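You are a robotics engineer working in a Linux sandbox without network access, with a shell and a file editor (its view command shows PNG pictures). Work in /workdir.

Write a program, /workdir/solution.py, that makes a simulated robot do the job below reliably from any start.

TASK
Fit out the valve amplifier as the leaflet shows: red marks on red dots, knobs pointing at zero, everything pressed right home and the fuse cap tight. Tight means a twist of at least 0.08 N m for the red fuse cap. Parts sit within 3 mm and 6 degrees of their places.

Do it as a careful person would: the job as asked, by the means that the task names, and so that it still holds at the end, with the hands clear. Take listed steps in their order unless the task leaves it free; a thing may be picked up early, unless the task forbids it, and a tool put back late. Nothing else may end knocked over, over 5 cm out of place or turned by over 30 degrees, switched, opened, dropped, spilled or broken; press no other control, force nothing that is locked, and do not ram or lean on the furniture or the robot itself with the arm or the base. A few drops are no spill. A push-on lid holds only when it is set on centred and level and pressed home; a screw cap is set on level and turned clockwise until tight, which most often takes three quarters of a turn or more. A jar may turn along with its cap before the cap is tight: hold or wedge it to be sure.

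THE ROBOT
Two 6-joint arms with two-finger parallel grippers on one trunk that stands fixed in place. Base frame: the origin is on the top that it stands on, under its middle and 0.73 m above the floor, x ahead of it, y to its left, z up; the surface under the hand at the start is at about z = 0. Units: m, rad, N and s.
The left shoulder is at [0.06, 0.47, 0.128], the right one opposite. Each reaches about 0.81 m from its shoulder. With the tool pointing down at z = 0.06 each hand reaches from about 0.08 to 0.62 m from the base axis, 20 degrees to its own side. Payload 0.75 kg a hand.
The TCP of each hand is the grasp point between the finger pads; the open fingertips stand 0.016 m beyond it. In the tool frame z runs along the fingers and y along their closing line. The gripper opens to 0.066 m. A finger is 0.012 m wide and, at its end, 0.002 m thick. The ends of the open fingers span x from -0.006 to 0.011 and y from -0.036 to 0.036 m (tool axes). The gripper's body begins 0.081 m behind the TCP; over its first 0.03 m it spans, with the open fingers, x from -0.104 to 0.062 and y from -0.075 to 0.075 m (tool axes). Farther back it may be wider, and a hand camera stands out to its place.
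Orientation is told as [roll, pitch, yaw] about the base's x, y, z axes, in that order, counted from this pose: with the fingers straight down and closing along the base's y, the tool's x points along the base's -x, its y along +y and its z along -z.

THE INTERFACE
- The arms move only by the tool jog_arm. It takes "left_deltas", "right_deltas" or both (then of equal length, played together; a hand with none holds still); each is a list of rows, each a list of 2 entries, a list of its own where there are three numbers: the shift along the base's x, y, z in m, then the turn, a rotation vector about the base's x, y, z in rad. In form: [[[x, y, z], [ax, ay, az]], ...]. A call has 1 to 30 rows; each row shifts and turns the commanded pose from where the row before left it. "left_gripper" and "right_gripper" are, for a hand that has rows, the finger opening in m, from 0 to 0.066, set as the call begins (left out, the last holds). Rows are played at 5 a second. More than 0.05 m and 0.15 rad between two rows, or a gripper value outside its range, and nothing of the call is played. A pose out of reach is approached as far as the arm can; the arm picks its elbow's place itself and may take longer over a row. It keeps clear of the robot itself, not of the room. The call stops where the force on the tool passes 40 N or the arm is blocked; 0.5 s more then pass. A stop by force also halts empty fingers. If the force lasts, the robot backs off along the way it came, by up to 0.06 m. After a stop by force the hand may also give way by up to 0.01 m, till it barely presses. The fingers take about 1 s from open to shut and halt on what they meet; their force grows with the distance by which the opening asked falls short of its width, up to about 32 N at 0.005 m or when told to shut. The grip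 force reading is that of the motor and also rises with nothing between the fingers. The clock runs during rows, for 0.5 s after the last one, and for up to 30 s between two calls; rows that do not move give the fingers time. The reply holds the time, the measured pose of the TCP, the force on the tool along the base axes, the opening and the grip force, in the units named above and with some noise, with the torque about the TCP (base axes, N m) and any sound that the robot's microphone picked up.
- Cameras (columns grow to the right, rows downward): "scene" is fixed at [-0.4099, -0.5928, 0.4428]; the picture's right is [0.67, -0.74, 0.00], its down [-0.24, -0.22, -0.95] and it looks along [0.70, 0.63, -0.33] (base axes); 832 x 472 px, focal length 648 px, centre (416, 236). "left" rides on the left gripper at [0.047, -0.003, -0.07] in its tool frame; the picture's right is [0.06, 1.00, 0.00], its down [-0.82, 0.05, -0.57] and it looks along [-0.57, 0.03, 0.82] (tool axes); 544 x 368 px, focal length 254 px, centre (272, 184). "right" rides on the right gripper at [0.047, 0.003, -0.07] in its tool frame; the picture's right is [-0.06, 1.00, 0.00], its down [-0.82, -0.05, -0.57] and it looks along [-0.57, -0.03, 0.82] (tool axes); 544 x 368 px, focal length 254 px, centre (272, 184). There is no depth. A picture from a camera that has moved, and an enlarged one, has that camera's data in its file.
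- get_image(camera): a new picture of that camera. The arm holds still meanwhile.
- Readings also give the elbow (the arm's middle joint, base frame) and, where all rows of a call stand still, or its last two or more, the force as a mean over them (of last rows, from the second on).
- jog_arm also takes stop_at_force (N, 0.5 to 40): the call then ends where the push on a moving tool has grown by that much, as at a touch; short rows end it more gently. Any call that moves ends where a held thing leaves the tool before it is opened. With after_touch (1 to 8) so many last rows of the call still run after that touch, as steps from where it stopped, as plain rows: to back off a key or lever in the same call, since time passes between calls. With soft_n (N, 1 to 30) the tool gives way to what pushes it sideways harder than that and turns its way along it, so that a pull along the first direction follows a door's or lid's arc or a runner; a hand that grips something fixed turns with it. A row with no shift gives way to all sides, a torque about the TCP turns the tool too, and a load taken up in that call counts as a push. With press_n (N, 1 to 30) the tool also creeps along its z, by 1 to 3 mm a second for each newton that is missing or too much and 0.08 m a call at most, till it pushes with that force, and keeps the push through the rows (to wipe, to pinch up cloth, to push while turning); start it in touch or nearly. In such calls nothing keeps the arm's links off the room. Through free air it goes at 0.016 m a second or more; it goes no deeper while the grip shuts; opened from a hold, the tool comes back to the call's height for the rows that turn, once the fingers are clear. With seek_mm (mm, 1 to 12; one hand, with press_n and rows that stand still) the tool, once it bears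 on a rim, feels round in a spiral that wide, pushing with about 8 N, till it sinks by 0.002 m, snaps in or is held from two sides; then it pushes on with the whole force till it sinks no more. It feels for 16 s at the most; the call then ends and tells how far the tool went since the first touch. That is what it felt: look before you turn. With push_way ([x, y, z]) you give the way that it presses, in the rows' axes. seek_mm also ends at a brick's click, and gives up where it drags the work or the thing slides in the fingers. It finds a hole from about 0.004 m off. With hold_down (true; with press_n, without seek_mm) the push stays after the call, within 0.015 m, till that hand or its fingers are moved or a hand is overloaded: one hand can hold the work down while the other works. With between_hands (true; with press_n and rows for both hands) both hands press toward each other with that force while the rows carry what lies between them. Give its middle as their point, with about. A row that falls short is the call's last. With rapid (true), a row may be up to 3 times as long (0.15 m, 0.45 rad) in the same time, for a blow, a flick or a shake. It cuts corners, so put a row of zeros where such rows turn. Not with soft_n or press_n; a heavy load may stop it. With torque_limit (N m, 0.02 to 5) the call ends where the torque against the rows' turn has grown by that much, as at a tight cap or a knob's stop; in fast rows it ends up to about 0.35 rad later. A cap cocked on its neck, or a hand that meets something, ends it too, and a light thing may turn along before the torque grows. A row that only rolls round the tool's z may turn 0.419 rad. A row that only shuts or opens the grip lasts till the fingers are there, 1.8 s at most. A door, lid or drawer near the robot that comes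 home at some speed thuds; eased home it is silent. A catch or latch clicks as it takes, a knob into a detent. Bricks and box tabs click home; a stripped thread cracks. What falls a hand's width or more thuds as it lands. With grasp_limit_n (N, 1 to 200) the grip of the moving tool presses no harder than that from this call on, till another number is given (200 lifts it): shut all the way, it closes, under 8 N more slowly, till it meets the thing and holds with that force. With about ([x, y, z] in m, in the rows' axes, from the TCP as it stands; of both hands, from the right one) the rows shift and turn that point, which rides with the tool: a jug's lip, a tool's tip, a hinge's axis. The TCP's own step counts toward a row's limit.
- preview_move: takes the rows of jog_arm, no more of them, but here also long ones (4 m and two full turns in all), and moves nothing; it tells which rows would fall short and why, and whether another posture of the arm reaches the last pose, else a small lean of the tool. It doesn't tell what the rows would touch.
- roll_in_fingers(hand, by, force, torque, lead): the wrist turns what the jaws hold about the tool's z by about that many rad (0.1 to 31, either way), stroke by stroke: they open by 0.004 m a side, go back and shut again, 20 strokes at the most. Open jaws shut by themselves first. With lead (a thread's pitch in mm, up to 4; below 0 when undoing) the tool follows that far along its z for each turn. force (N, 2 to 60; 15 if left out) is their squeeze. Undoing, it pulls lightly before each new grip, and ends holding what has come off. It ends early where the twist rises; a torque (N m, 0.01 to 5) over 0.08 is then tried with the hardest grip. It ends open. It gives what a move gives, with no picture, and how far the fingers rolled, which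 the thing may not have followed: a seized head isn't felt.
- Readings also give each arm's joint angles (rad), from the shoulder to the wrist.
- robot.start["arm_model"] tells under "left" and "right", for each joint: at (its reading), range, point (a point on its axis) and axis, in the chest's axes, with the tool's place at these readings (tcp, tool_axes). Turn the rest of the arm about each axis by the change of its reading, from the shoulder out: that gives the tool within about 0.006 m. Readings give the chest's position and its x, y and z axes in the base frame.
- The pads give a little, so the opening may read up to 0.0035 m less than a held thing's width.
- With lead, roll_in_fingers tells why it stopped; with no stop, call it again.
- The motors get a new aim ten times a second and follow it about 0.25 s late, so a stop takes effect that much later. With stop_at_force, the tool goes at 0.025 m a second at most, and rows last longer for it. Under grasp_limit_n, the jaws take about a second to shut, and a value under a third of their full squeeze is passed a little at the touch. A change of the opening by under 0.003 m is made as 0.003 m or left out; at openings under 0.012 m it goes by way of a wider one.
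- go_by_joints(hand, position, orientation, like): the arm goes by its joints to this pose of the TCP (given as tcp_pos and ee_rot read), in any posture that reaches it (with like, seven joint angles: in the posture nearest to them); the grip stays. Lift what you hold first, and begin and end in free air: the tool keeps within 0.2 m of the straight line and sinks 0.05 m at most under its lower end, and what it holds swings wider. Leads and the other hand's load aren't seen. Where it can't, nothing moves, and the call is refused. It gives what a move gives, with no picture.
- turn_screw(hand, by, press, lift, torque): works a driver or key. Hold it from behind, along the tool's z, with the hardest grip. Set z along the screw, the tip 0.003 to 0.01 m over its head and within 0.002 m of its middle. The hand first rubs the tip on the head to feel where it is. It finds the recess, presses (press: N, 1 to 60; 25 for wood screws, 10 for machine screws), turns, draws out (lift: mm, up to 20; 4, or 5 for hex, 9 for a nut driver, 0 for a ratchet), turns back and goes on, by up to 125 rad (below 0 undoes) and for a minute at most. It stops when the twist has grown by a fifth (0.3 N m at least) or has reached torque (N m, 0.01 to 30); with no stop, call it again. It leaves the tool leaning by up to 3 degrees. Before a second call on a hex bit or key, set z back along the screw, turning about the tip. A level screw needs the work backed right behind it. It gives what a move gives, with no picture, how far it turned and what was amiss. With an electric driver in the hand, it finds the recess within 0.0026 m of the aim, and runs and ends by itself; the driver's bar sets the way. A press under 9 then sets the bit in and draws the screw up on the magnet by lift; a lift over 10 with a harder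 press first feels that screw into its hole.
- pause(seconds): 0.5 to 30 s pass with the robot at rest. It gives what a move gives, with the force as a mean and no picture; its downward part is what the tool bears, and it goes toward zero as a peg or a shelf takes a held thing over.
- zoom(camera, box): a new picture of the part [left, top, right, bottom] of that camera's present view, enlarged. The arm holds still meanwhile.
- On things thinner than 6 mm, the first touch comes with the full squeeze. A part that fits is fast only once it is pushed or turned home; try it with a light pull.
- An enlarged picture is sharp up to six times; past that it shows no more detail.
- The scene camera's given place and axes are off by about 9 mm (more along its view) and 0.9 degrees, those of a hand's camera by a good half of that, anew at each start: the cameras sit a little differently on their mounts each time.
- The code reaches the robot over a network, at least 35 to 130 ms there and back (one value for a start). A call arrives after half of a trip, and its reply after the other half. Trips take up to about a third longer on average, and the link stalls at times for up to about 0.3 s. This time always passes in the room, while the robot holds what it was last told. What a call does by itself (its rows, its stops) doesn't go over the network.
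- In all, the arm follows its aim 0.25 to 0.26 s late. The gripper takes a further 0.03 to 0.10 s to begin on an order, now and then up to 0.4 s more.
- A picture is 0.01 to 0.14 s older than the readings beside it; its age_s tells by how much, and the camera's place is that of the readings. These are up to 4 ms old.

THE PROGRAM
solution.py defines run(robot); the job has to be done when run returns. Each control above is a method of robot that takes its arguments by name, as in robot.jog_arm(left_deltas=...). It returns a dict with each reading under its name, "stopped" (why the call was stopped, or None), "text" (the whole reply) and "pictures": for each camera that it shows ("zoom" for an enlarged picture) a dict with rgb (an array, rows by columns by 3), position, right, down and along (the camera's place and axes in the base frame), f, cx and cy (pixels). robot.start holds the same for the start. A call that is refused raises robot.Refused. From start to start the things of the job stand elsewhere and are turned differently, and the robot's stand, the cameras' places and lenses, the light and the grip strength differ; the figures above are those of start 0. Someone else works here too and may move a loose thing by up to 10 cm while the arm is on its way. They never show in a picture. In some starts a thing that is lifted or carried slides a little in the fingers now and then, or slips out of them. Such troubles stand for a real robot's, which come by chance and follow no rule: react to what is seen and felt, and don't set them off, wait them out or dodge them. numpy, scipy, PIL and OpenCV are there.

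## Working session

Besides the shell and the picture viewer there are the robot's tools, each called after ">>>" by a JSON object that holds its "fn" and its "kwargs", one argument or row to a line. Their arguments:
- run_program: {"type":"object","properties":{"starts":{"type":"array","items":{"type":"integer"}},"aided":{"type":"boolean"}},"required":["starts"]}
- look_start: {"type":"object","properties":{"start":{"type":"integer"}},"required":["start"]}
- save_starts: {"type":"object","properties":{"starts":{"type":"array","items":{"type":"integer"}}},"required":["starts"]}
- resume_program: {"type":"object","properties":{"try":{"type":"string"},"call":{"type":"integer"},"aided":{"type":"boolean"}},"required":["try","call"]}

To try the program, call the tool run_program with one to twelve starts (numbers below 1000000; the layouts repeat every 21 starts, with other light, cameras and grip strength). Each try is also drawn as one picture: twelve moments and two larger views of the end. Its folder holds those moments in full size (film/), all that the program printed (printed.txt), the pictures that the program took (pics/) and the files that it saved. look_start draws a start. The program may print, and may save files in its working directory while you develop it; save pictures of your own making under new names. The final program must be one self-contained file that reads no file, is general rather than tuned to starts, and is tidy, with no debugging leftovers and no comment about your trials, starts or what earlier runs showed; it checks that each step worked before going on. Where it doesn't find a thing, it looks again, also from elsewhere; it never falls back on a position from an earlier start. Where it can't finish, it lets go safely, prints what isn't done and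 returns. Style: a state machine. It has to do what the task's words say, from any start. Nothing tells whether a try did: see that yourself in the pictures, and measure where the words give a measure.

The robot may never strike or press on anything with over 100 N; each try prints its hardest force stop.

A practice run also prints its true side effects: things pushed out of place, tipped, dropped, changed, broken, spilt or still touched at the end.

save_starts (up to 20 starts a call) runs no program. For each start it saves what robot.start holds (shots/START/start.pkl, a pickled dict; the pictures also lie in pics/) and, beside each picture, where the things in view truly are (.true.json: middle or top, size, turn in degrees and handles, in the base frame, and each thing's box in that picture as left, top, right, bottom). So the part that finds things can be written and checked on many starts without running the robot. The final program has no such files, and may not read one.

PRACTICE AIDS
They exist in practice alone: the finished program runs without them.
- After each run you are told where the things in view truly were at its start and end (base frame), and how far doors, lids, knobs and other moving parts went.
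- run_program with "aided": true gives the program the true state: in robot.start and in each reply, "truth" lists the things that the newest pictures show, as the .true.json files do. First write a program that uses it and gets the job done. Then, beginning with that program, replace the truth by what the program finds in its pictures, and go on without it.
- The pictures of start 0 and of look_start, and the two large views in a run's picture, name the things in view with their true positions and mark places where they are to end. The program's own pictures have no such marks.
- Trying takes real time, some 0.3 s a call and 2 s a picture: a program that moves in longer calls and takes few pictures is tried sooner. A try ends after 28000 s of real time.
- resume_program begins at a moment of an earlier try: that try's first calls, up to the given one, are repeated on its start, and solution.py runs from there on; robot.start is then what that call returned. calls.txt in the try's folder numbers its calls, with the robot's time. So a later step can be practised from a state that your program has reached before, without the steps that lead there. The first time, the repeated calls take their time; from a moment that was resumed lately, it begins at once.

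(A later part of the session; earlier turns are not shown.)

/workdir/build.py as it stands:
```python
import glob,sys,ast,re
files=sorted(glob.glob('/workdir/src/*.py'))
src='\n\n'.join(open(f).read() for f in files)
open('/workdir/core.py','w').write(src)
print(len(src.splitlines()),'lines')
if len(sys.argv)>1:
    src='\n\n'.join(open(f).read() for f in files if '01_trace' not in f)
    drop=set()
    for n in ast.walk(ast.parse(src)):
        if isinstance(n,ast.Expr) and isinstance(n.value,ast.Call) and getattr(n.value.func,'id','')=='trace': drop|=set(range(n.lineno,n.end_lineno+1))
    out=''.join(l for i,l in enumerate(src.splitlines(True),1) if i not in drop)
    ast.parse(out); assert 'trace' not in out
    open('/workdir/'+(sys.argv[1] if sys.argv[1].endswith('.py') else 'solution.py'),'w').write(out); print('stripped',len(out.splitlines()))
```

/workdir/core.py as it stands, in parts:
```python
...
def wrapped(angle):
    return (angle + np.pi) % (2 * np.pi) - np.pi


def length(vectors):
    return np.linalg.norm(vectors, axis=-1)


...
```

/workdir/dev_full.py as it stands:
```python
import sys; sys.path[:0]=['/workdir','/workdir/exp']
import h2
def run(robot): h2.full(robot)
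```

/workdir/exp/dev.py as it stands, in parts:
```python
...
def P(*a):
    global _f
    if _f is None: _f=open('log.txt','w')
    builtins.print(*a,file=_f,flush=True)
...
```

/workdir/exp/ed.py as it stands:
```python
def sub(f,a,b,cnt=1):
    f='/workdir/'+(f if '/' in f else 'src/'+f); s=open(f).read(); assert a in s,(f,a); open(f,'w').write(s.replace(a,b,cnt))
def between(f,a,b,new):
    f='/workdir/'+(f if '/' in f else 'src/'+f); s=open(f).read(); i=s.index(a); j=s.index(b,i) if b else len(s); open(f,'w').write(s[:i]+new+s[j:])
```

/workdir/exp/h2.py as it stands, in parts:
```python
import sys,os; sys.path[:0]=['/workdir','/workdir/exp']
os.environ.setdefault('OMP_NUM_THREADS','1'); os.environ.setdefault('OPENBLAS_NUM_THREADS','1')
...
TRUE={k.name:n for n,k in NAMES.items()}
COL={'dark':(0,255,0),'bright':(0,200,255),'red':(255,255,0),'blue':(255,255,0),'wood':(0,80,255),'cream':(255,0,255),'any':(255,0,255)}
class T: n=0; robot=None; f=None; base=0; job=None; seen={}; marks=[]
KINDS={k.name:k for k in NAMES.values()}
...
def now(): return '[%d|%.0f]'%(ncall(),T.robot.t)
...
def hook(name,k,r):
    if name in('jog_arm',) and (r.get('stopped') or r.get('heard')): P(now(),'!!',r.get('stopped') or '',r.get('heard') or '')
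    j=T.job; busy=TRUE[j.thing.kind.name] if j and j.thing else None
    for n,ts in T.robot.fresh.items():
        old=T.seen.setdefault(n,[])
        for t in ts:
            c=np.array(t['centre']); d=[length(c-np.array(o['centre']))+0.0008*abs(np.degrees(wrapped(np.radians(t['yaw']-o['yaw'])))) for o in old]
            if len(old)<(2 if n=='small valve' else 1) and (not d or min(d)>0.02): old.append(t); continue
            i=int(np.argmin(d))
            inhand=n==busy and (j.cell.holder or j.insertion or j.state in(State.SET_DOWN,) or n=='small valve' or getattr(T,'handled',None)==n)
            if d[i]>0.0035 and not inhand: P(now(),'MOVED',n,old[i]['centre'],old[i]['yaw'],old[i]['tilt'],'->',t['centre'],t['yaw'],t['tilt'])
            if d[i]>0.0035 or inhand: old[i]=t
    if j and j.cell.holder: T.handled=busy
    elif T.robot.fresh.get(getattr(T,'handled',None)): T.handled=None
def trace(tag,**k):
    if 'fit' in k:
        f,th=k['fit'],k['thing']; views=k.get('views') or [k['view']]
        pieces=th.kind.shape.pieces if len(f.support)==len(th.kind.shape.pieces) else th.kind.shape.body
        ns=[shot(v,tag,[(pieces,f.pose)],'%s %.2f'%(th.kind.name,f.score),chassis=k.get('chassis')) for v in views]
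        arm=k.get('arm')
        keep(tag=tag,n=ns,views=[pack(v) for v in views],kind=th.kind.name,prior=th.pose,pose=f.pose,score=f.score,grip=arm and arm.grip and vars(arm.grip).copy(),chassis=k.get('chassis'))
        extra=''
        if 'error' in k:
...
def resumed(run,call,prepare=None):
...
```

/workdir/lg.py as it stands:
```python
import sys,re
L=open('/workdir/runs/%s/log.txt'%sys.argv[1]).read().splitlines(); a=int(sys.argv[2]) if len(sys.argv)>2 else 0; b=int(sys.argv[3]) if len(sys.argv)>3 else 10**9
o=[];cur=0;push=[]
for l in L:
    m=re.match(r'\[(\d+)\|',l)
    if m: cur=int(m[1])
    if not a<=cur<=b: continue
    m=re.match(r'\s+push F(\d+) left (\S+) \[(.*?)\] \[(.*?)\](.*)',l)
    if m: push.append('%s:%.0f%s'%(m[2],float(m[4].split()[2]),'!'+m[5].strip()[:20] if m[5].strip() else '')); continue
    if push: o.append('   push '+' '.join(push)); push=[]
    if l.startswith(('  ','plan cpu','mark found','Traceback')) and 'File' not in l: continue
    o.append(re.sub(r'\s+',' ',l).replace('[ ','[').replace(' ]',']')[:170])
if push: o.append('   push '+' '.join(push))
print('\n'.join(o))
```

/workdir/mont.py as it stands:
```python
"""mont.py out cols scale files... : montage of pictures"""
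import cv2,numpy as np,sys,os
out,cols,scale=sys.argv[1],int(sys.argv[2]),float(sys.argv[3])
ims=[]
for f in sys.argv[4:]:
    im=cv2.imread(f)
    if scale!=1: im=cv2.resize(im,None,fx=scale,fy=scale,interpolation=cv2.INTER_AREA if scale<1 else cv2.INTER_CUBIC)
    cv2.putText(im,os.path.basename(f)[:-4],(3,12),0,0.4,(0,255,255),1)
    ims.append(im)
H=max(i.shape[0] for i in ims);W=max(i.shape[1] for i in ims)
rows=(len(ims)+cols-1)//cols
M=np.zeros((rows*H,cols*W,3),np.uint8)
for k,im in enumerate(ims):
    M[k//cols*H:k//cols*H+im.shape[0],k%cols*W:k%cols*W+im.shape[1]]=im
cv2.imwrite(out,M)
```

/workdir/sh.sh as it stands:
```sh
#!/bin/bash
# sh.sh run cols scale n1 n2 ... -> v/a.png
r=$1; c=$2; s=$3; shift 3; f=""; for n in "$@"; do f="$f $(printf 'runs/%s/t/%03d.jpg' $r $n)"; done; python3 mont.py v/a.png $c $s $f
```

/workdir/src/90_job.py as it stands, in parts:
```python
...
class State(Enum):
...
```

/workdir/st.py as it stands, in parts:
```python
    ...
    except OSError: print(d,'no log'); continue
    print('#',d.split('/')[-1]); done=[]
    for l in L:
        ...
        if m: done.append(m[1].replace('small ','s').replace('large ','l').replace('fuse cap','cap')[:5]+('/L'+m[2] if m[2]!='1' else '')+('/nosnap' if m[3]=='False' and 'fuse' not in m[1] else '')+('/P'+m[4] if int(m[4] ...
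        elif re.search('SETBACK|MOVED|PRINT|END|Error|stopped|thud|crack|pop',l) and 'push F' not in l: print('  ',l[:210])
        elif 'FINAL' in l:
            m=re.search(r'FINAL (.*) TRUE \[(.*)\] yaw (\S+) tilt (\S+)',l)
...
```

```bash
cd /workdir; for r in runs/025*; do sed -i -E '/MOVED (black key|small valve)/d' $r/log.txt; done
python3 - <<'EOF'
import sys; sys.path.insert(0,'/workdir/exp')
from ed import *
between('exp/h2.py',"    j=T.job; busy=","def trace(",'''    j=T.job; busy=TRUE[j.thing.kind.name] if j and j.thing else None
    if j and j.cell.holder: T.handled=busy
    if name not in('start','get_image','zoom'): return
    for n,ts in T.robot.fresh.items():
        if 'key' in n: continue
        old=T.seen.setdefault(n,[]); used=set()
        dist=lambda t,o: length(np.subtract(t['centre'],o['centre']))+0.0008*abs(np.degrees(wrapped(np.radians(t['yaw']-o['yaw']))))
        for t in sorted(ts,key=lambda t:min([dist(t,o) for o in old]+[9])):
            d=[dist(t,o)+9*(i in used) for i,o in enumerate(old)]
            if len(old)<(2 if n=='small valve' else 1) and (not d or min(d)>0.02): used.add(len(old)); old.append(t); continue
            i=int(np.argmin(d)); used.add(i); mine=n==T.handled
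            if d[i]>0.0035 and not mine: P(now(),'MOVED',n,old[i]['centre'],old[i]['yaw'],old[i]['tilt'],'->',t['centre'],t['yaw'],t['tilt'])
            if d[i]>0.0035 or mine: old[i]=t
        if n==T.handled and not j.cell.holder and not j.insertion and j.state is State.LOCATE: T.handled=None
''')
sub('exp/h2.py','marks=[]','marks=[]; handled=None')
sub('st.py',"print('#',d.split('/')[-1]); done=[]","print('#',d.split('/')[-1]); done=[]; seen={}; n=0")
sub('st.py',"""print('  ',l[:210])
""","""
            key=re.sub(r'[-\\d.]+','',l); seen[key]=seen.get(key,0)+1; n+=seen[key]<=2
            if seen[key]<=2 and (n<=14 or 'END' in l): print('  ',l[:170])
""")
sub('st.py',"elif 'FINAL' in l:","elif 'FINAL' in l and len(done)==9:")
EOF
python3 st.py 025 | head -70
```

```text
# 025_start22
   [111|189] SETBACK SURVEY Missing the small valve is not where it was | survey:2406
   [155|264] SETBACK SURVEY Missing the small knob is not where it was | survey:2406
   [211|355] MOVED large valve [0.466, 0.329, 0.059] -109.0 0 -> [0.466, 0.331, 0.116] -108.0 0
   [214|357] MOVED large valve [0.466, 0.331, 0.116] -108.0 0 -> [0.433, 0.16, 0.202] -91.0 0
   [220|365] MOVED large valve [0.433, 0.16, 0.202] -91.0 0 -> [0.433, 0.165, 0.136] -91.0 1
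   [223|367] MOVED large valve [0.433, 0.165, 0.136] -91.0 1 -> [0.433, 0.165, 0.127] -91.0 1
   [224|369] MOVED large valve [0.433, 0.165, 0.127] -91.0 1 -> [0.432, 0.164, 0.111] -92.0 1
   [225|371] MOVED large valve [0.432, 0.164, 0.111] -92.0 1 -> [0.431, 0.165, 0.107] -92.0 1
   [227|375] MOVED large valve [0.431, 0.165, 0.107] -92.0 1 -> [0.433, 0.164, 0.11] -92.0 1
   [231|379] MOVED large valve [0.433, 0.164, 0.11] -92.0 1 -> [0.431, 0.164, 0.108] -91.0 1
   [232|382] MOVED large valve [0.431, 0.164, 0.108] -91.0 1 -> [0.435, 0.163, 0.109] -91.0 1
   [236|385] MOVED large valve [0.435, 0.163, 0.109] -91.0 1 -> [0.432, 0.165, 0.108] -90.0 1
   [244|396] MOVED large valve [0.432, 0.165, 0.108] -90.0 1 -> [0.433, 0.163, 0.103] -90.0 1
   [246|398] MOVED large valve [0.433, 0.163, 0.103] -90.0 1 -> [0.433, 0.164, 0.098] -90.0 1
   [248|400] MOVED large valve [0.433, 0.164, 0.098] -90.0 1 -> [0.433, 0.164, 0.093] -90.0 1
   [251|404] MOVED large valve [0.433, 0.164, 0.093] -90.0 1 -> [0.433, 0.164, 0.089] -90.0 1
   [275|434] !! stopped in row 8 (left hand): the force on the tool passed its limit at 40 N (the readings are from after the stop); the commanded pose is now the measured one 
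   [308|481] SETBACK CARRY Setback there is no place for the small valve as it is held | carry:2448 choose_place:1899
   [314|492] SETBACK CARRY Setback there is no place for the small valve as it is held | carry:2448 choose_place:1899
   [318|496] SETBACK CARRY Setback there is no place for the small valve as it is held | carry:2448 choose_place:1899
   [322|500] SETBACK CARRY Setback there is no place for the small valve as it is held | carry:2448 choose_place:1899
   [326|502] SETBACK CARRY Setback there is no place for the small valve as it is held | carry:2448 choose_place:1899
   [330|504] SETBACK CARRY Setback there is no place for the small valve as it is held | carry:2448 choose_place:1899
   [334|508] SETBACK CARRY Setback there is no place for the small valve as it is held | carry:2448 choose_place:1899
   [338|510] SETBACK CARRY Setback there is no place for the small valve as it is held | carry:2448 choose_place:1899
   [342|514] SETBACK CARRY Setback there is no place for the small valve as it is held | carry:2448 choose_place:1899
   [346|516] SETBACK CARRY Setback there is no place for the small valve as it is held | carry:2448 choose_place:1899
   [350|520] SETBACK CARRY Setback there is no place for the small valve as it is held | carry:2448 choose_place:1899
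   [350|520] SETBACK FINISH Setback there is no place to set the small valve down | put_away:2548
   [350|520] SETBACK FINISH Setback there is no place to set the small valve down | put_away:2548
   [350|520] SETBACK FINISH Setback there is no place to set the small valve down | put_away:2548
   [352|526] PRINT Not done: small valve, large valve, capacitor, fuse, fuse cap, large knob, small knob, guard
   [355|526] END cpu 91 rss 283
    FINAL small valve TRUE [-134 -258 -64] yaw 98 tilt 91
    FINAL small valve TRUE [-182 -258 -64] yaw 98 tilt 91
    FINAL large valve TRUE [-99 0 1] yaw 0 tilt 0
    FINAL capacitor TRUE [-245 -187 -57] yaw -32 tilt 90
    FINAL fuse TRUE [-15 -126 -32] yaw 10 tilt 0
    FINAL fuse cap TRUE [129 -76 -53] yaw -167 tilt 0
    FINAL large knob TRUE [41 -257 -50] yaw -68 tilt 0
    FINAL small knob TRUE [-30 -197 -50] yaw -166 tilt 0
    FINAL guard TRUE [358 44 -78] yaw 93 tilt 90
   done: svalv/nosnap/P1
# 025_start23
   [117|189] SETBACK SURVEY Missing the small knob is not where it was | survey:2406
   [162|257] SETBACK SURVEY Missing the large knob is not where it was | survey:2406
   [245|390] SETBACK SET_DOWN Setback the small valve met something 9 mm above its resting place | set_down:2456 set_down:2042
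   [277|437] SETBACK LOCATE Missing the small valve is not where it was | locate:2436 locate:1937
   [336|514] !! stopped in row 5 (left hand): the force on the tool passed its limit at 45 N (the readings are from after the stop); the commanded pose is now the measured one 
   [338|518] !! stopped in row 6 (left hand): the force on the tool passed its limit at 40 N (the readings are from after the stop); the commanded pose is now the measured one 
   [343|524] SETBACK SET_DOWN Setback the small valve met something 41 mm above its resting place | set_down:2456 set_down:2042
   [384|594] SETBACK LOCATE Setback the mark of the small valve does not show | locate:2438
   [403|616] SETBACK LOCATE Setback the mark of the small valve does not show | locate:2438
   [407|621] SETBACK LOCATE Missing the small valve is not where it was | locate:2433
   [470|728] SETBACK LOCATE Setback the mark of the small valve does not show | locate:2438
   [485|749] MOVED beech valve block [0.305, 0.27, 0.011] -90.0 0 -> [0.304, 0.273, 0.011] -91.0 0
   [534|812] MOVED small cream knob [0.161, 0.131, 0.01] -153.0 0 -> [0.16, 0.137, 0.01] -154.0 0
   [608|912] SETBACK LOCATE Missing the large valve is not where it was | locate:2436 locate:1937
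   [655|960] SETBACK SURVEY Missing the small knob is not where it was | survey:2406
   [702|1059] SETBACK TAKE Setback no hand can take the large valve from where it is | take:2443 choose_grip:1889
   [710|1070] SETBACK TAKE Setback no hand can take the large valve from where it is | take:2443 choose_grip:1889
   [721|1090] SETBACK TAKE Setback no hand can take the large valve from where it is | take:2443 choose_grip:1889
   [729|1102] SETBACK TAKE Setback no hand can take the large valve from where it is | take:2443 choose_grip:1889
   [735|1113] SETBACK LOCATE Missing the large valve is not where it was | locate:2433
   [787|1192] SETBACK TAKE Setback no hand can take the large valve from where it is | take:2443 choose_grip:1889
   [798|1204] SETBACK TAKE Setback no hand can take the large valve from where it is | take:2443 choose_grip:1889
   [809|1216] SETBACK TAKE Setback no hand can take the large valve from where it is | take:2443 choose_grip:1889
   [816|1225] SETBACK TAKE Setback no hand can take the large valve from where it is | take:2443 choose_grip:1889
   [818|1229] PRINT Not done: large valve, capacitor, fuse, fuse cap, large knob, small knob, guardTraceback (most recent call last):
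  File "<stdin>", line 19, in <module>
  File "/workdir/exp/ed.py", line 2, in sub
    f='/workdir/'+(f if '/' in f else 'src/'+f); s=open(f).read(); assert a in s,(f,a); open(f,'w').write(s.replace(a,b,cnt))
                                                   ~~~~^^^
FileNotFoundError: [Errno 2] No such file or directory: '/workdir/src/st.py'
Exception ignored on flushing sys.stdout:
BrokenPipeError: [Errno 32] Broken pipe
```

```bash
cd /workdir; python3 - <<'EOF'
import sys; sys.path.insert(0,'/workdir/exp')
from ed import *
sub('./st.py',"print('#',d.split('/')[-1]); done=[]","print('#',d.split('/')[-1]); done=[]; seen={}; n=0")
sub('./st.py',"""print('  ',l[:210])
""","""
            key=re.sub(r'[-\\d.]+','',l); seen[key]=seen.get(key,0)+1; n+=seen[key]<=1
            if seen[key]<=1 and (n<=12 or 'END' in l): print('  ',l[:150])
""")
sub('./st.py',"elif 'FINAL' in l:","elif 'FINAL' in l and len(done)==9:")
EOF
python3 st.py 025_start25 025_start26 | head -30; for r in runs/025*; do echo $r; grep -E "calibrated|survey" $r/log.txt | grep -v SETB | head -3 | cut -c1-250; grep identify $r/log.txt | head -9 | cut -c1-200 | grep -E "valve'|knob|block"; done
```

```text
# 025_start25
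   [314|439] SETBACK PRESS Setback the small valve does not go into its place | press:2468 lift:2228
   [577|788] SETBACK TAKE Setback no hand can take the large valve from where it is | take:2443 choose_grip:1889
   [609|817] SETBACK LOCATE Missing the large valve is not where it was | locate:2433
   [690|909] PRINT Not done: large valve, capacitor, fuse, fuse cap, large knob, small knob, guard
   [693|909] END cpu 76 rss 271
   done: svalv svalv/L3/T1
# 025_start26
   [114|180] SETBACK SURVEY Missing the capacitor is not where it was | survey:2406
   [469|660] SETBACK PRESS Setback the small valve does not go into its place | press:2468 lift:2228
   [694|946] SETBACK LOCATE Setback the mark of the large valve does not show | locate:2438
   [803|1070] SETBACK CHOOSE Missing the capacitor is not where it was | choose:2425
   [862|1147] MOVED blue can capacitor [0.188, 0.268, 0.017] 68.0 90 -> [0.188, 0.268, 0.017] 61.0 90
   [868|1156] SETBACK SET_DOWN Missing the valve block is not where it was | set_down:2456 set_down:2032 follow_block:2021
   [1020|1400] SETBACK CARRY Setback there is no place for the capacitor as it is held | carry:2448 choose_place:1899
   [1044|1431] SETBACK FINISH Setback there is no place to set the capacitor down | put_away:2548
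   [1046|1436] PRINT Not done: capacitor, fuse, fuse cap, large knob, small knob, guard
   [1049|1436] END cpu 157 rss 287
   done: svalv svalv lvalv/L2/T3
runs/025_start22
[71|144] calibrated errors=[0.8 0.9 1.3 0.3 0.6 0.6 0.4 0.1 0.7 0.1 0.4 0.5 0.4 0.4 0.3 0.9 0.4 0.5]
[111|189] survey 1 12 leaflet 588; leaflet 10; guard 7; valve block 10; capacitor 7; fuse cap 4; small valve 10; large valve 10; fuse 381 clutter 14
[155|264] survey 13 24 guard 7; valve block 9; fuse block 5; capacitor 8; fuse cap 4; large knob 7; small valve 12; small valve 8; large valve 10; fuse 398 clutter 21
   identify ['valve block'] [[0.52]]
   identify ['fuse block'] [[0.15, 0.13, 0.1]]
   identify ['large knob', 'small knob'] [[0.21, 0.18, 0.17, 0.16], [0.2, 0.19, 0.18, 0.17]]
   identify ['small valve', 'small valve', 'large valve'] [[0.52, 0.49, 0.32, 0.32], [0.52, 0.49, 0.32, 0.32], [0.51, 0.43, 0.31, 0.28]]
runs/025_start23
[71|140] calibrated errors=[0.5 0.3 0.3 0.6 0.8 0.3 0.5 0.4 0.3 1.1 1.  0.7 0.5 0.3 0.8 0.3 0.3 0.5]
[117|189] survey 1 14 leaflet 6; guard 4; valve block 5; fuse block 3; capacitor 3; fuse cap 5; large knob 6; small valve 3; small valve 5; large valve 35; fuse 2 clutter 7
[162|257] survey 15 26 leaflet 351; leaflet 4; guard 4; valve block 6; fuse block 3; capacitor 3; fuse cap 5; small valve 3; small valve 3; large valve 4; fuse 2 clutter 7
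   identify ['valve block'] [[0.55]]
   identify ['fuse block'] [[0.68, 0.12]]
   identify ['large knob', 'small knob'] [[0.46, 0.2, 0.18, 0.16], [0.21, 0.19, 0.18, 0.17]]
   identify ['small valve', 'small valve', 'large valve'] [[0.55, 0.52, 0.4, 0.34], [0.55, 0.52, 0.4, 0.34], [0.49, 0.4, 0.38, 0.31]]
runs/025_start25
[74|145] calibrated errors=[0.1 0.6 0.5 0.5 0.9 0.6 0.4 0.3 0.5 0.4 0.4 0.5 0.6 0.2 0.4 0.9 0.3 0.2]
[114|187] survey 1 12 leaflet 7; guard 6; valve block 4; fuse block 5; capacitor 4; fuse cap 6; large knob 4; small knob 3; small valve 3; small valve 3; large valve 4; fuse 5 clutter 10
[654|863] survey 132 144 leaflet 7; guard 6; valve block 4; fuse block 5; capacitor 1; fuse cap 5; large knob 5; small knob 3; large valve 4; fuse 4 clutter 10
   identify ['valve block'] [[0.59]]
   identify ['fuse block'] [[0.75, 0.11]]
   identify ['large knob', 'small knob'] [[0.59, 0.25, 0.23, 0.22], [0.57, 0.26, 0.22, 0.21]]
   identify ['small valve', 'small valve', 'large valve'] [[0.56, 0.53, 0.46, 0.39], [0.56, 0.53, 0.46, 0.39], [0.57, 0.47, 0.38, 0.36]]
runs/025_start26
[74|132] calibrated errors=[1.3 1.  0.7 1.4 0.7 0.8 1.3 0.5 0.9 0.3 0.1 0.6 1.1 0.6 0.6 0.9 0.4 0.7]
[114|180] survey 1 12 leaflet 8; leaflet 573; guard 5; valve block 7; fuse block 7; fuse cap 7; small valve 7; small valve 7; large valve 7; fuse 7 clutter 7
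[159|245] survey 13 24 leaflet 610; leaflet 128; guard 6; valve block 6; fuse block 7; fuse cap 6; large knob 9; small valve 7; small valve 7; large valve 6; fuse 7 clutter 17
   identify ['valve block'] [[0.44, 0.19, 0.09]]
   identify ['fuse block'] [[0.64, 0.15]]
   identify ['large knob', 'small knob'] [[0.31, 0.28, 0.28, 0.28], [0.3, 0.27, 0.26, 0.25]]
   identify ['small valve', 'small valve', 'large valve'] [[0.57, 0.54, 0.52, 0.33], [0.57, 0.54, 0.52, 0.33], [0.55, 0.43, 0.34, 0.29]]
```

```bash
cd /workdir; ./sh.sh 025_start22 4 0.72 1 2 3 4 5 6 7 8 9 10 11 12
```

```text
(no output)
```

View /workdir/v/a.png

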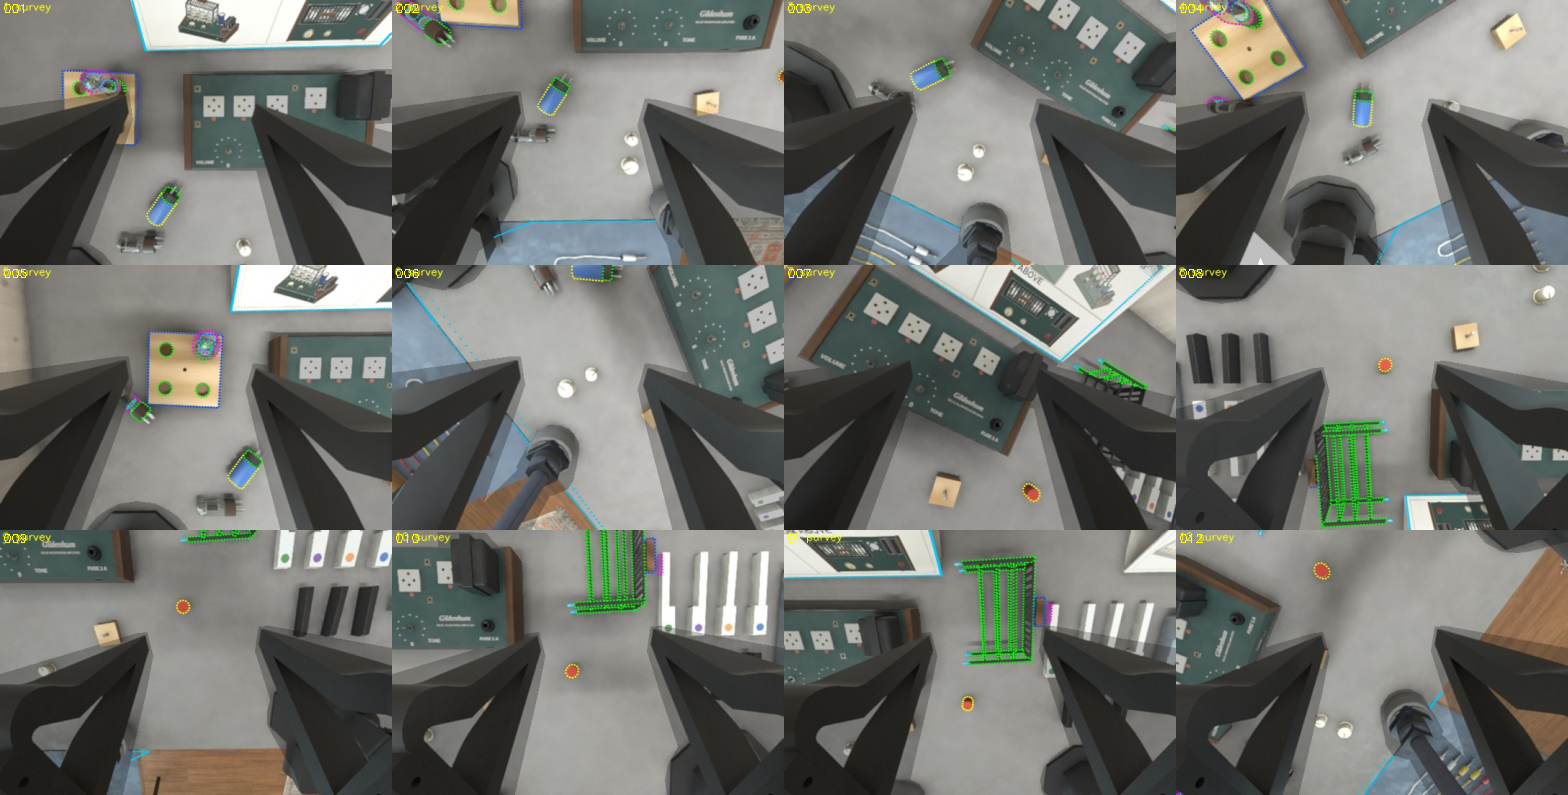

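```bash
cd /workdir; sed -i 's/\[:170\]/.replace(". "," ").replace(".]","]")[:170]/' lg.py; python3 lg.py 025_start25 114 330 | grep -v "== \|MOVED" | cut -c1-175 | head -70
```

```text
[114|187] survey 1 12 leaflet 7; guard 6; valve block 4; fuse block 5; capacitor 4; fuse cap 6; large knob 4; small knob 3; small valve 3; small valve 3; large valve 4; f
[119|207] locate [13] small valve 0.59 d [-0.8 0.2 0.3 0.1 0.9 -0] 
[119|207] mark [14] small valve 0.57 d [0.2 -0 -0 0.2 -0.1 -117.3] mark 0.55 21
[119|207] grip left cost 0.17 h36 w28 tilt 15 eye [10 -67 87]
[122|211] last look [15] small valve 0.56 d [0.5 0.2 -0.2 0.1 -0 0] 
[125|216] closed 29.0 F 32.8 miss [-0.1 0.7 1 0.1 0 -0]
[127|218] held [16] small valve 0.62 d [-0.1 0.5 -0.4 0.6 0.1 -2.7] (slid 0.62 kept 0.62)
[127|218] place cost=0.101 index=-1
[130|220] held [17] small valve 0.56 d [0.1 -0 -0.1 -0 -0.4 -0.2] (slid 0.57 kept 0.56)
[137|228] measure [18, 19] small valve 0.52 d [-0.2 0.3 -1.1 -0.9 -0.2 0] marks [16, 34] ERR [-0 -0.1 27.8 -0.5 -0.4 0.2] TRUE [-0 1 44] yaw 0 tilt 0
[141|231] measure [20, 21] small valve 0.56 d [-0.1 0.2 0.2 0.4 0 0.5] marks [14, 34] ERR [-0.1 -0 5.5 0.1 0.1 0.3] TRUE [1 1 22] yaw 0 tilt 1
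   push 21.6:2 19.1:3 15.4:2 13.5:5 12.7:6 8.9:5 8.5:10 7.2:12 7.2:13 6.9:16 6.7:17
[153|243] !! snap
   push 2.4:20!snap 2.4:18
[159|250] inspect [22, 23] small valve 0.63 d [0.2 -0.2 -0.1 -0.1 0.5 -0] marks [14, 29] ERR [0.1 -0.2 -0 -0.2 0.4 -0] TRUE [1 0 1] yaw -1 tilt 1
[159|250] DONE small valve legs 1 snapped True presses 0 tries 0 TRUE [1 0 1] yaw -1 tilt 1
[164|258] locate [24] small valve 0.68 d [0.1 0.5 0.6 1 1.2 -0] 
[164|258] mark [25] small valve 0.68 d [-0 -0.3 0 -0.2 0.3 101.4] mark 0.69 26
[164|258] grip left cost 4.30 h36 w28 tilt 45 eye [87 -11 51]
[167|262] last look [26] small valve 0.63 d [1.1 0.4 1.3 -0.2 0.3 -0] 
[172|272] closed 27.3 F 32.8 miss [-0.5 -1.2 -1.6 0.4 -0.3 -0]
[174|274] held [27] small valve 0.55 d [0.6 2.1 -1.2 0.5 -0.3 2.5] (slid 0.59 kept 0.55)
[174|274] place cost=2.492 index=1
[178|283] held [28] small valve 0.51 d [-0.2 0.1 0.1 -0.1 0.1 4.3] (slid 0.55 kept 0.51)
[179|283] block [29] valve block 0.56 d [0.3 3.5 -0.1 0.1 -0 1.2] 
[181|288] above rest [0.5 -0.1 21 -0.2 0 -0.1]
   push 23.8:1 22.0:1 20.4:2 18.4:2 16.0:1 13.0:0 10.8:2 8.7:2 6.9:2 6.0:6
[197|304] locate [30] small valve 0.65 d [-0.1 -0.7 0.8 -0.2 -0.1 -16.2] 
[197|304] mark [31] small valve 0.60 d [-0.5 0.2 -0.6 0.1 -0.2 15.3] mark 0.48 23
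[197|304] grip left cost 0.29 h36 w28 tilt 15 eye [62 -28 87]
[200|306] last look [32] small valve 0.60 d [0.3 -0.5 0.3 -0.3 -0.1 0] 
[203|311] closed 26.4 F 33.1 miss [-1.2 1.5 -1.4 -0.4 0 0.2]
[205|314] held [33] small valve 0.55 d [-1.9 0 0.2 0.7 0.8 4.4] (slid 0.56 kept 0.55)
[205|314] place cost=0.449 index=-1
[209|324] held [34] small valve 0.47 d [-0.2 -0.1 -0.2 -0.3 0.2 1.8] (slid 0.48 kept 0.47)
[216|333] measure [35, 36] small valve 0.52 d [-0.7 0.1 -1 -0.4 -0.4 0.3] marks [15, 24] ERR [0.4 1.2 23.9 -0.6 -0.2 0.5] TRUE [2 2 40] yaw 1 tilt 1
[220|336] measure [37, 38] small valve 0.55 d [-0 0.2 -0 0.3 0 -1.6] marks [16, 17] ERR [0.3 0.5 4.6 0.5 0 -1.8] TRUE [1 0 22] yaw 0 tilt 1
   push 22.6:0 21.9:-0 19.3:2 18.4:8 18.4:8 18.4:8 18.4:16
[231|346] measure [39, 40] small valve 0.52 d [0 -0.1 0.1 0.1 -0.1 1.4] marks [16, 22] ERR [1.1 -2.7 20.9 0.3 -0.5 1.2] TRUE [2 -2 38] yaw 2 tilt 0
[237|354] measure [41, 42] small valve 0.56 d [-0.1 0.2 -0.1 0.1 0.2 -1.6] marks [15, 17] ERR [-0.3 0.1 3.2 0.1 0.6 -1.7] TRUE [1 0 20] yaw 1 tilt 1
   push 20.1:0 17.7:2 17.4:2 16.6:10 16.5:13
[246|362] measure [43, 44] small valve 0.53 d [-0.2 -0.1 -0 -0.1 -0.1 2.9] marks [15, 20] ERR [-0.3 -0.4 15 -0 0.1 2.9] TRUE [1 0 32] yaw 3 tilt 1
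[251|369] measure [45, 46] small valve 0.57 d [0.2 0.2 -0 0 0 -3.2] marks [15, 18] ERR [1 0.4 3.4 0.2 0 -3.3] TRUE [2 1 20] yaw 0 tilt 1
[258|379] measure [47, 48] small valve 0.54 d [-0.1 0.1 0.1 0.4 0.3 -1.2] marks [14, 18] ERR [2.1 0.2 3.8 0.4 0.2 -1.2] TRUE [3 0 21] yaw 3 tilt 1
   push 18.9:1 18.6:10 18.6:7 18.6:11 18.5:17
[267|388] measure [49, 50] small valve 0.53 d [-0.1 -0.2 0.1 -0 -0.1 4.5] marks [16, 22] ERR [-0.9 -1.9 18 -0.2 1.1 4.5] TRUE [1 -1 34] yaw 4 tilt 2
[272|394] measure [51, 52] small valve 0.57 d [0.1 0.1 0 -0.4 0.3 -2.1] marks [15, 18] ERR [-1 0 3.5 -0.3 0.3 -2.3] TRUE [-0 1 20] yaw 0 tilt 1
[278|403] measure [53, 54] small valve 0.55 d [-0.2 0.1 -0.2 0.3 -0 -0.6] marks [14, 17] ERR [-1.7 -0 3.4 0.3 0 -0.7] TRUE [-1 0 20] yaw 2 tilt 0
   push 19.7:1 18.7:6 18.7:5 18.7:11 18.6:12 18.6:14
[288|412] measure [55, 56] small valve 0.52 d [-0 -0.2 -0.1 -0.2 -0.2 1.9] marks [14, 23] ERR [-3 -0 19.1 0.1 0.2 2.1] TRUE [-2 0 36] yaw 3 tilt 1
[292|416] measure [57, 58] small valve 0.57 d [0.1 0.1 0.1 0 0.2 -1.7] marks [15, 18] ERR [0.2 1.7 3.9 0.1 -0 -1.6] TRUE [1 2 21] yaw 1 tilt 0
   push 21.5:1 19.0:-1 18.5:1 16.5:7 16.5:11
[301|424] measure [59, 60] small valve 0.53 d [-0.1 -0.2 0 0 -0.1 1.7] marks [15, 22] ERR [-0.2 -1.2 19 -0.5 0.4 0.9] TRUE [1 0 36] yaw 2 tilt 1
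[306|430] measure [61, 62] small valve 0.57 d [0 0.1 -0.1 -0 0.1 -1.5] marks [15, 19] ERR [-0 -1.4 4.2 0 -0.3 -1.4] TRUE [1 -1 21] yaw 1 tilt 0
   push 18.5:-0 18.6:5 16.4:5 16.4:9 16.4:10 16.3:12
[314|439] SETBACK PRESS Setback the small valve does not go into its place | press:2468 lift:2228
[320|448] chassis right 38 [336.3 2.9 0.2 0 0.2 -91.4] ([0.341, 0.004, 0.048], -91.0)
[320|448] place cost=0.41 index=-1
[325|459] held [63] small valve 0.37 d [-0.8 0.4 0.1 0.4 0.3 8.1] (slid 0.45 kept 0.37)
```

```bash
cd /workdir; grep -A6 -E "^\[(220|237|292|306)\|.*measure" runs/025_start25/log.txt | grep -v "==" | sed 's/  */ /g' | cut -c1-110; python3 lg.py 025_start25 325 560 | grep -E "push|measure|SETB|DONE|grip|above|block|!!" | cut -c1-165 | head -24
```

```text
[220|336] measure [37, 38] small valve 0.55 d [-0. 0.2 -0. 0.3 0. -1.6] marks [16, 17] ERR [ 0.3 0.5 4.6 0.5 0
 push F0 left 22.6 [-2.2 0.2 22.6 -1. -3.5 -5. ] [-2.7 4.1 0. ] 
 push F0 left 21.9 [-2.2 0.2 21.9 0.2 -2. -4.5] [-3.7 6. -0.2] 
 push F2 left 19.3 [-2.2 -1.4 19.2 -4.8 -1.9 -1.2] [ 0.6 -0.2 2.2] 
 push F2 left 18.4 [-2.2 -1.1 18.3 -4.8 -1.9 0.7] [ 3.2 -6.1 8.5] 
 push F5 left 18.4 [-2. -1.1 18.3 -5.3 -2.7 0.5] [-1.3 0.2 8.1] 
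--
[237|354] measure [41, 42] small valve 0.56 d [-0.1 0.2 -0.1 0.1 0.2 -1.6] marks [15, 17] ERR [-0.3 0.1 3.2 0.
 push F0 left 20.1 [-1. -0.4 20.1 2. -4.7 -1.3] [ 0.6 -0.5 0.5] 
 push F0 left 17.7 [-1.1 -0.6 17.7 -0.1 -0.8 0.1] [ 0.8 -2.6 2.1] 
 push F0 left 17.4 [-0.5 -0.7 17.3 -1.2 -2.4 -0.3] [-0.2 0.6 2. ] 
 push F2 left 16.6 [-0.1 -0.2 16.6 -2.4 -3.9 0.2] [ 1.7 -3.5 10.3] 
 push F5 left 16.5 [-0.1 -0.2 16.5 -2.4 -3.9 0.2] [-0.1 -2.6 13.4] 
--
[292|416] measure [57, 58] small valve 0.57 d [ 0.1 0.1 0.1 0. 0.2 -1.7] marks [15, 18] ERR [ 0.2 1.7 3.9 0.1 
 push F0 left 21.5 [-0.9 2. 21.4 6.4 1.2 -6.4] [-1.7 2.7 0.8] 
 push F0 left 19.0 [-1.1 2.2 19. 12.3 4.1 -5.9] [-4.4 5.6 -1.1] 
 push F0 left 18.5 [-0.4 1. 18.5 5.6 1.8 -5.4] [0.9 0.4 1.1] 
 push F2 left 16.5 [-1.5 -0.3 16.5 3.2 3.6 -6.4] [ 1.6 -4.5 7.4] 
 push F2 left 16.5 [-1.4 -0.3 16.5 2.6 2.9 -6.7] [ 2.3 -4.6 11.1] 
--
[306|430] measure [61, 62] small valve 0.57 d [ 0. 0.1 -0.1 -0. 0.1 -1.5] marks [15, 19] ERR [-0. -1.4 4.2 0. 
 push F0 left 18.5 [-1.4 2.2 18.5 9.1 7.1 -1.5] [-4.1 7.7 -0.5] 
 push F0 left 18.6 [-0.2 0.9 18.6 2.8 2.1 0.6] [0. 0.3 5.4] 
 push F2 left 16.4 [ 1. -0.4 16.4 0.3 -4.6 2.9] [ 1.3 -2.1 5.3] 
 push F2 left 16.4 [ 1.1 -0.4 16.4 0.3 -4.6 2.9] [ 1. -2. 8.9] 
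 push F5 left 16.4 [ 1.1 -0.4 16.4 0.3 -4.6 2.9] [ 1.9 -2.3 10.4] 
[332|467] measure [64, 65] small valve 0.53 d [-0.2 0.4 0.4 2.7 2.2 -0.1] marks [17, 24] ERR [-0.6 1.8 24.7 2.5 2.4 0.1] TRUE [3 0 41] yaw 0 tilt 4
[340|480] measure [66, 67] small valve 0.56 d [-1.3 1.7 0.8 3.4 3.5 -1.4] marks [15, 17] ERR [-1.4 2.5 4.5 3.3 3.6 -1.5] TRUE [2 0 21] yaw 1 tilt 5
[344|484] measure [68, 69] small valve 0.58 d [-0 0 -0 -0.2 0.1 -0.1] marks [14, 17] ERR [0 -0.3 5.4 0.1 -0.1 0.2] TRUE [1 0 22] yaw 3 tilt 1
   push 23.9:1 20.4:1 17.5:2 16.9:6 16.9:7 16.9:14
[354|493] measure [70, 71] small valve 0.57 d [-0 -0.1 0.4 0.3 0.1 1.7] marks [16, 21] ERR [-0.2 -0.6 17.1 -0.1 0.4 1.1] TRUE [1 0 34] yaw 2 tilt 1
[361|504] measure [72, 73] small valve 0.59 d [0.1 0.2 -0.3 -0.1 0.1 -1.4] marks [15, 16] ERR [-0.1 0 2.3 0.1 0.3 -1.7] TRUE [1 0 19] yaw 0 tilt 1
   push 19.9:2 17.8:2 16.7:3 16.5:7 16.4:12 16.4:12 16.4:17
[372|514] measure [74, 75] small valve 0.58 d [-0.1 -0.1 0 -0.1 -0.1 1] marks [15, 19] ERR [-0.2 -0.8 14.7 -0.4 -0.1 1.3] TRUE [1 0 32] yaw 2 tilt 1
[379|525] measure [76, 77] small valve 0.62 d [0.1 0.2 0 0.2 0.1 -1.7] marks [16, 16] ERR [2.4 0.6 2 0.3 -0.2 -2] TRUE [3 1 19] yaw 1 tilt 0
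[383|529] measure [78, 79] small valve 0.58 d [-0 -0 -0.1 -0 -0.1 0.6] marks [16, 16] ERR [1.2 0.1 3.8 -0.2 -0.1 0.8] TRUE [2 1 21] yaw 3 tilt 1
   push 18.7:2 16.7:9 16.6:10 16.6:12 16.6:11 16.5:14
[393|538] measure [80, 81] small valve 0.57 d [-0.1 -0.1 -0 -0.1 -0.1 0.2] marks [15, 19] ERR [0.3 -0.3 13.6 -0.3 0.1 0.5] TRUE [1 0 30] yaw 2 tilt 1
[399|546] measure [82, 83] small valve 0.58 d [-0 0 0.1 -0 0.2 0.1] marks [13, 18] ERR [-2.1 -0.1 4 -0.1 0.1 0.3] TRUE [-1 0 21] yaw 2 tilt 1
   push 20.0:2 18.6:7 18.6:7 16.3:6 16.3:8 16.2:13 16.2:14
[410|556] measure [84, 85] small valve 0.58 d [0 -0.1 0.1 0 0 0] marks [17, 20] ERR [-0.9 -1.6 12.1 -0.5 0.4 -0.3] TRUE [-0 -1 28] yaw 2 tilt 1
[417|566] measure [86, 87] small valve 0.58 d [0.2 0.1 0 0.1 0 -1.3] marks [13, 18] ERR [-2.2 0.4 1.5 -0.4 0.7 -1.1] TRUE [-1 1 18] yaw 2 tilt 1
[424|577] measure [88, 89] small valve 0.57 d [-0.2 -0.1 -0 -0.2 0.1 1.9] marks [13, 16] ERR [-0.3 1.5 5 -0.1 -0.1 1.7] TRUE [1 2 22] yaw 3 tilt 0
   push 21.3:2 18.5:4 18.5:10 18.5:12 18.5:12 18.4:15
[434|586] measure [90, 91] small valve 0.57 d [0.1 -0 0.1 0.2 -0.3 -0.8] marks [16, 19] ERR [-0.1 2.1 16.4 0.1 0.1 -0.2] TRUE [1 2 32] yaw 2 tilt 1
[441|596] measure [92, 93] small valve 0.59 d [-0 0.2 -0.1 0.2 0.1 -0.8] marks [16, 17] ERR [0.3 -0.7 3.8 0.3 -0.1 -0.8] TRUE [1 -1 21] yaw 2 tilt 0
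   push 19.1:1 18.9:5 19.1:11 19.1:12 19.1:13
[448|604] SETBACK PRESS Setback the small valve does not go into its place | press:2468 lift:2228
[462|628] block [95] valve block 0.73 d [-0.9 -1.8 -2.1 0 0.5 -0.8] 
[464|632] above rest [-0.3 -0.1 19.6 -0 -0.1 0]
```

```bash
cd /workdir && wc -l src/*.py && ls
```

```text
    34 src/00_head.py
     2 src/01_trace.py
   104 src/10_geometry.py
    59 src/20_kinematics.py
   280 src/30_arm.py
   168 src/40_space.py
    97 src/50_view.py
   149 src/52_chassis.py
   117 src/54_shapes.py
   146 src/56_fitting.py
   194 src/58_things.py
    60 src/60_looking.py
    61 src/62_examining.py
   102 src/64_finding.py
   178 src/70_cell.py
   121 src/74_planning.py
   140 src/80_handling.py
   204 src/84_inserting.py
    77 src/86_screwing.py
   222 src/90_job.py
  2515 total
__pycache__
bak
build.py
core.py
dev_full.py
exp
lg.py
mont.py
pics
runs
sh.sh
shots
solution.py
src
st.py
start0
v
```

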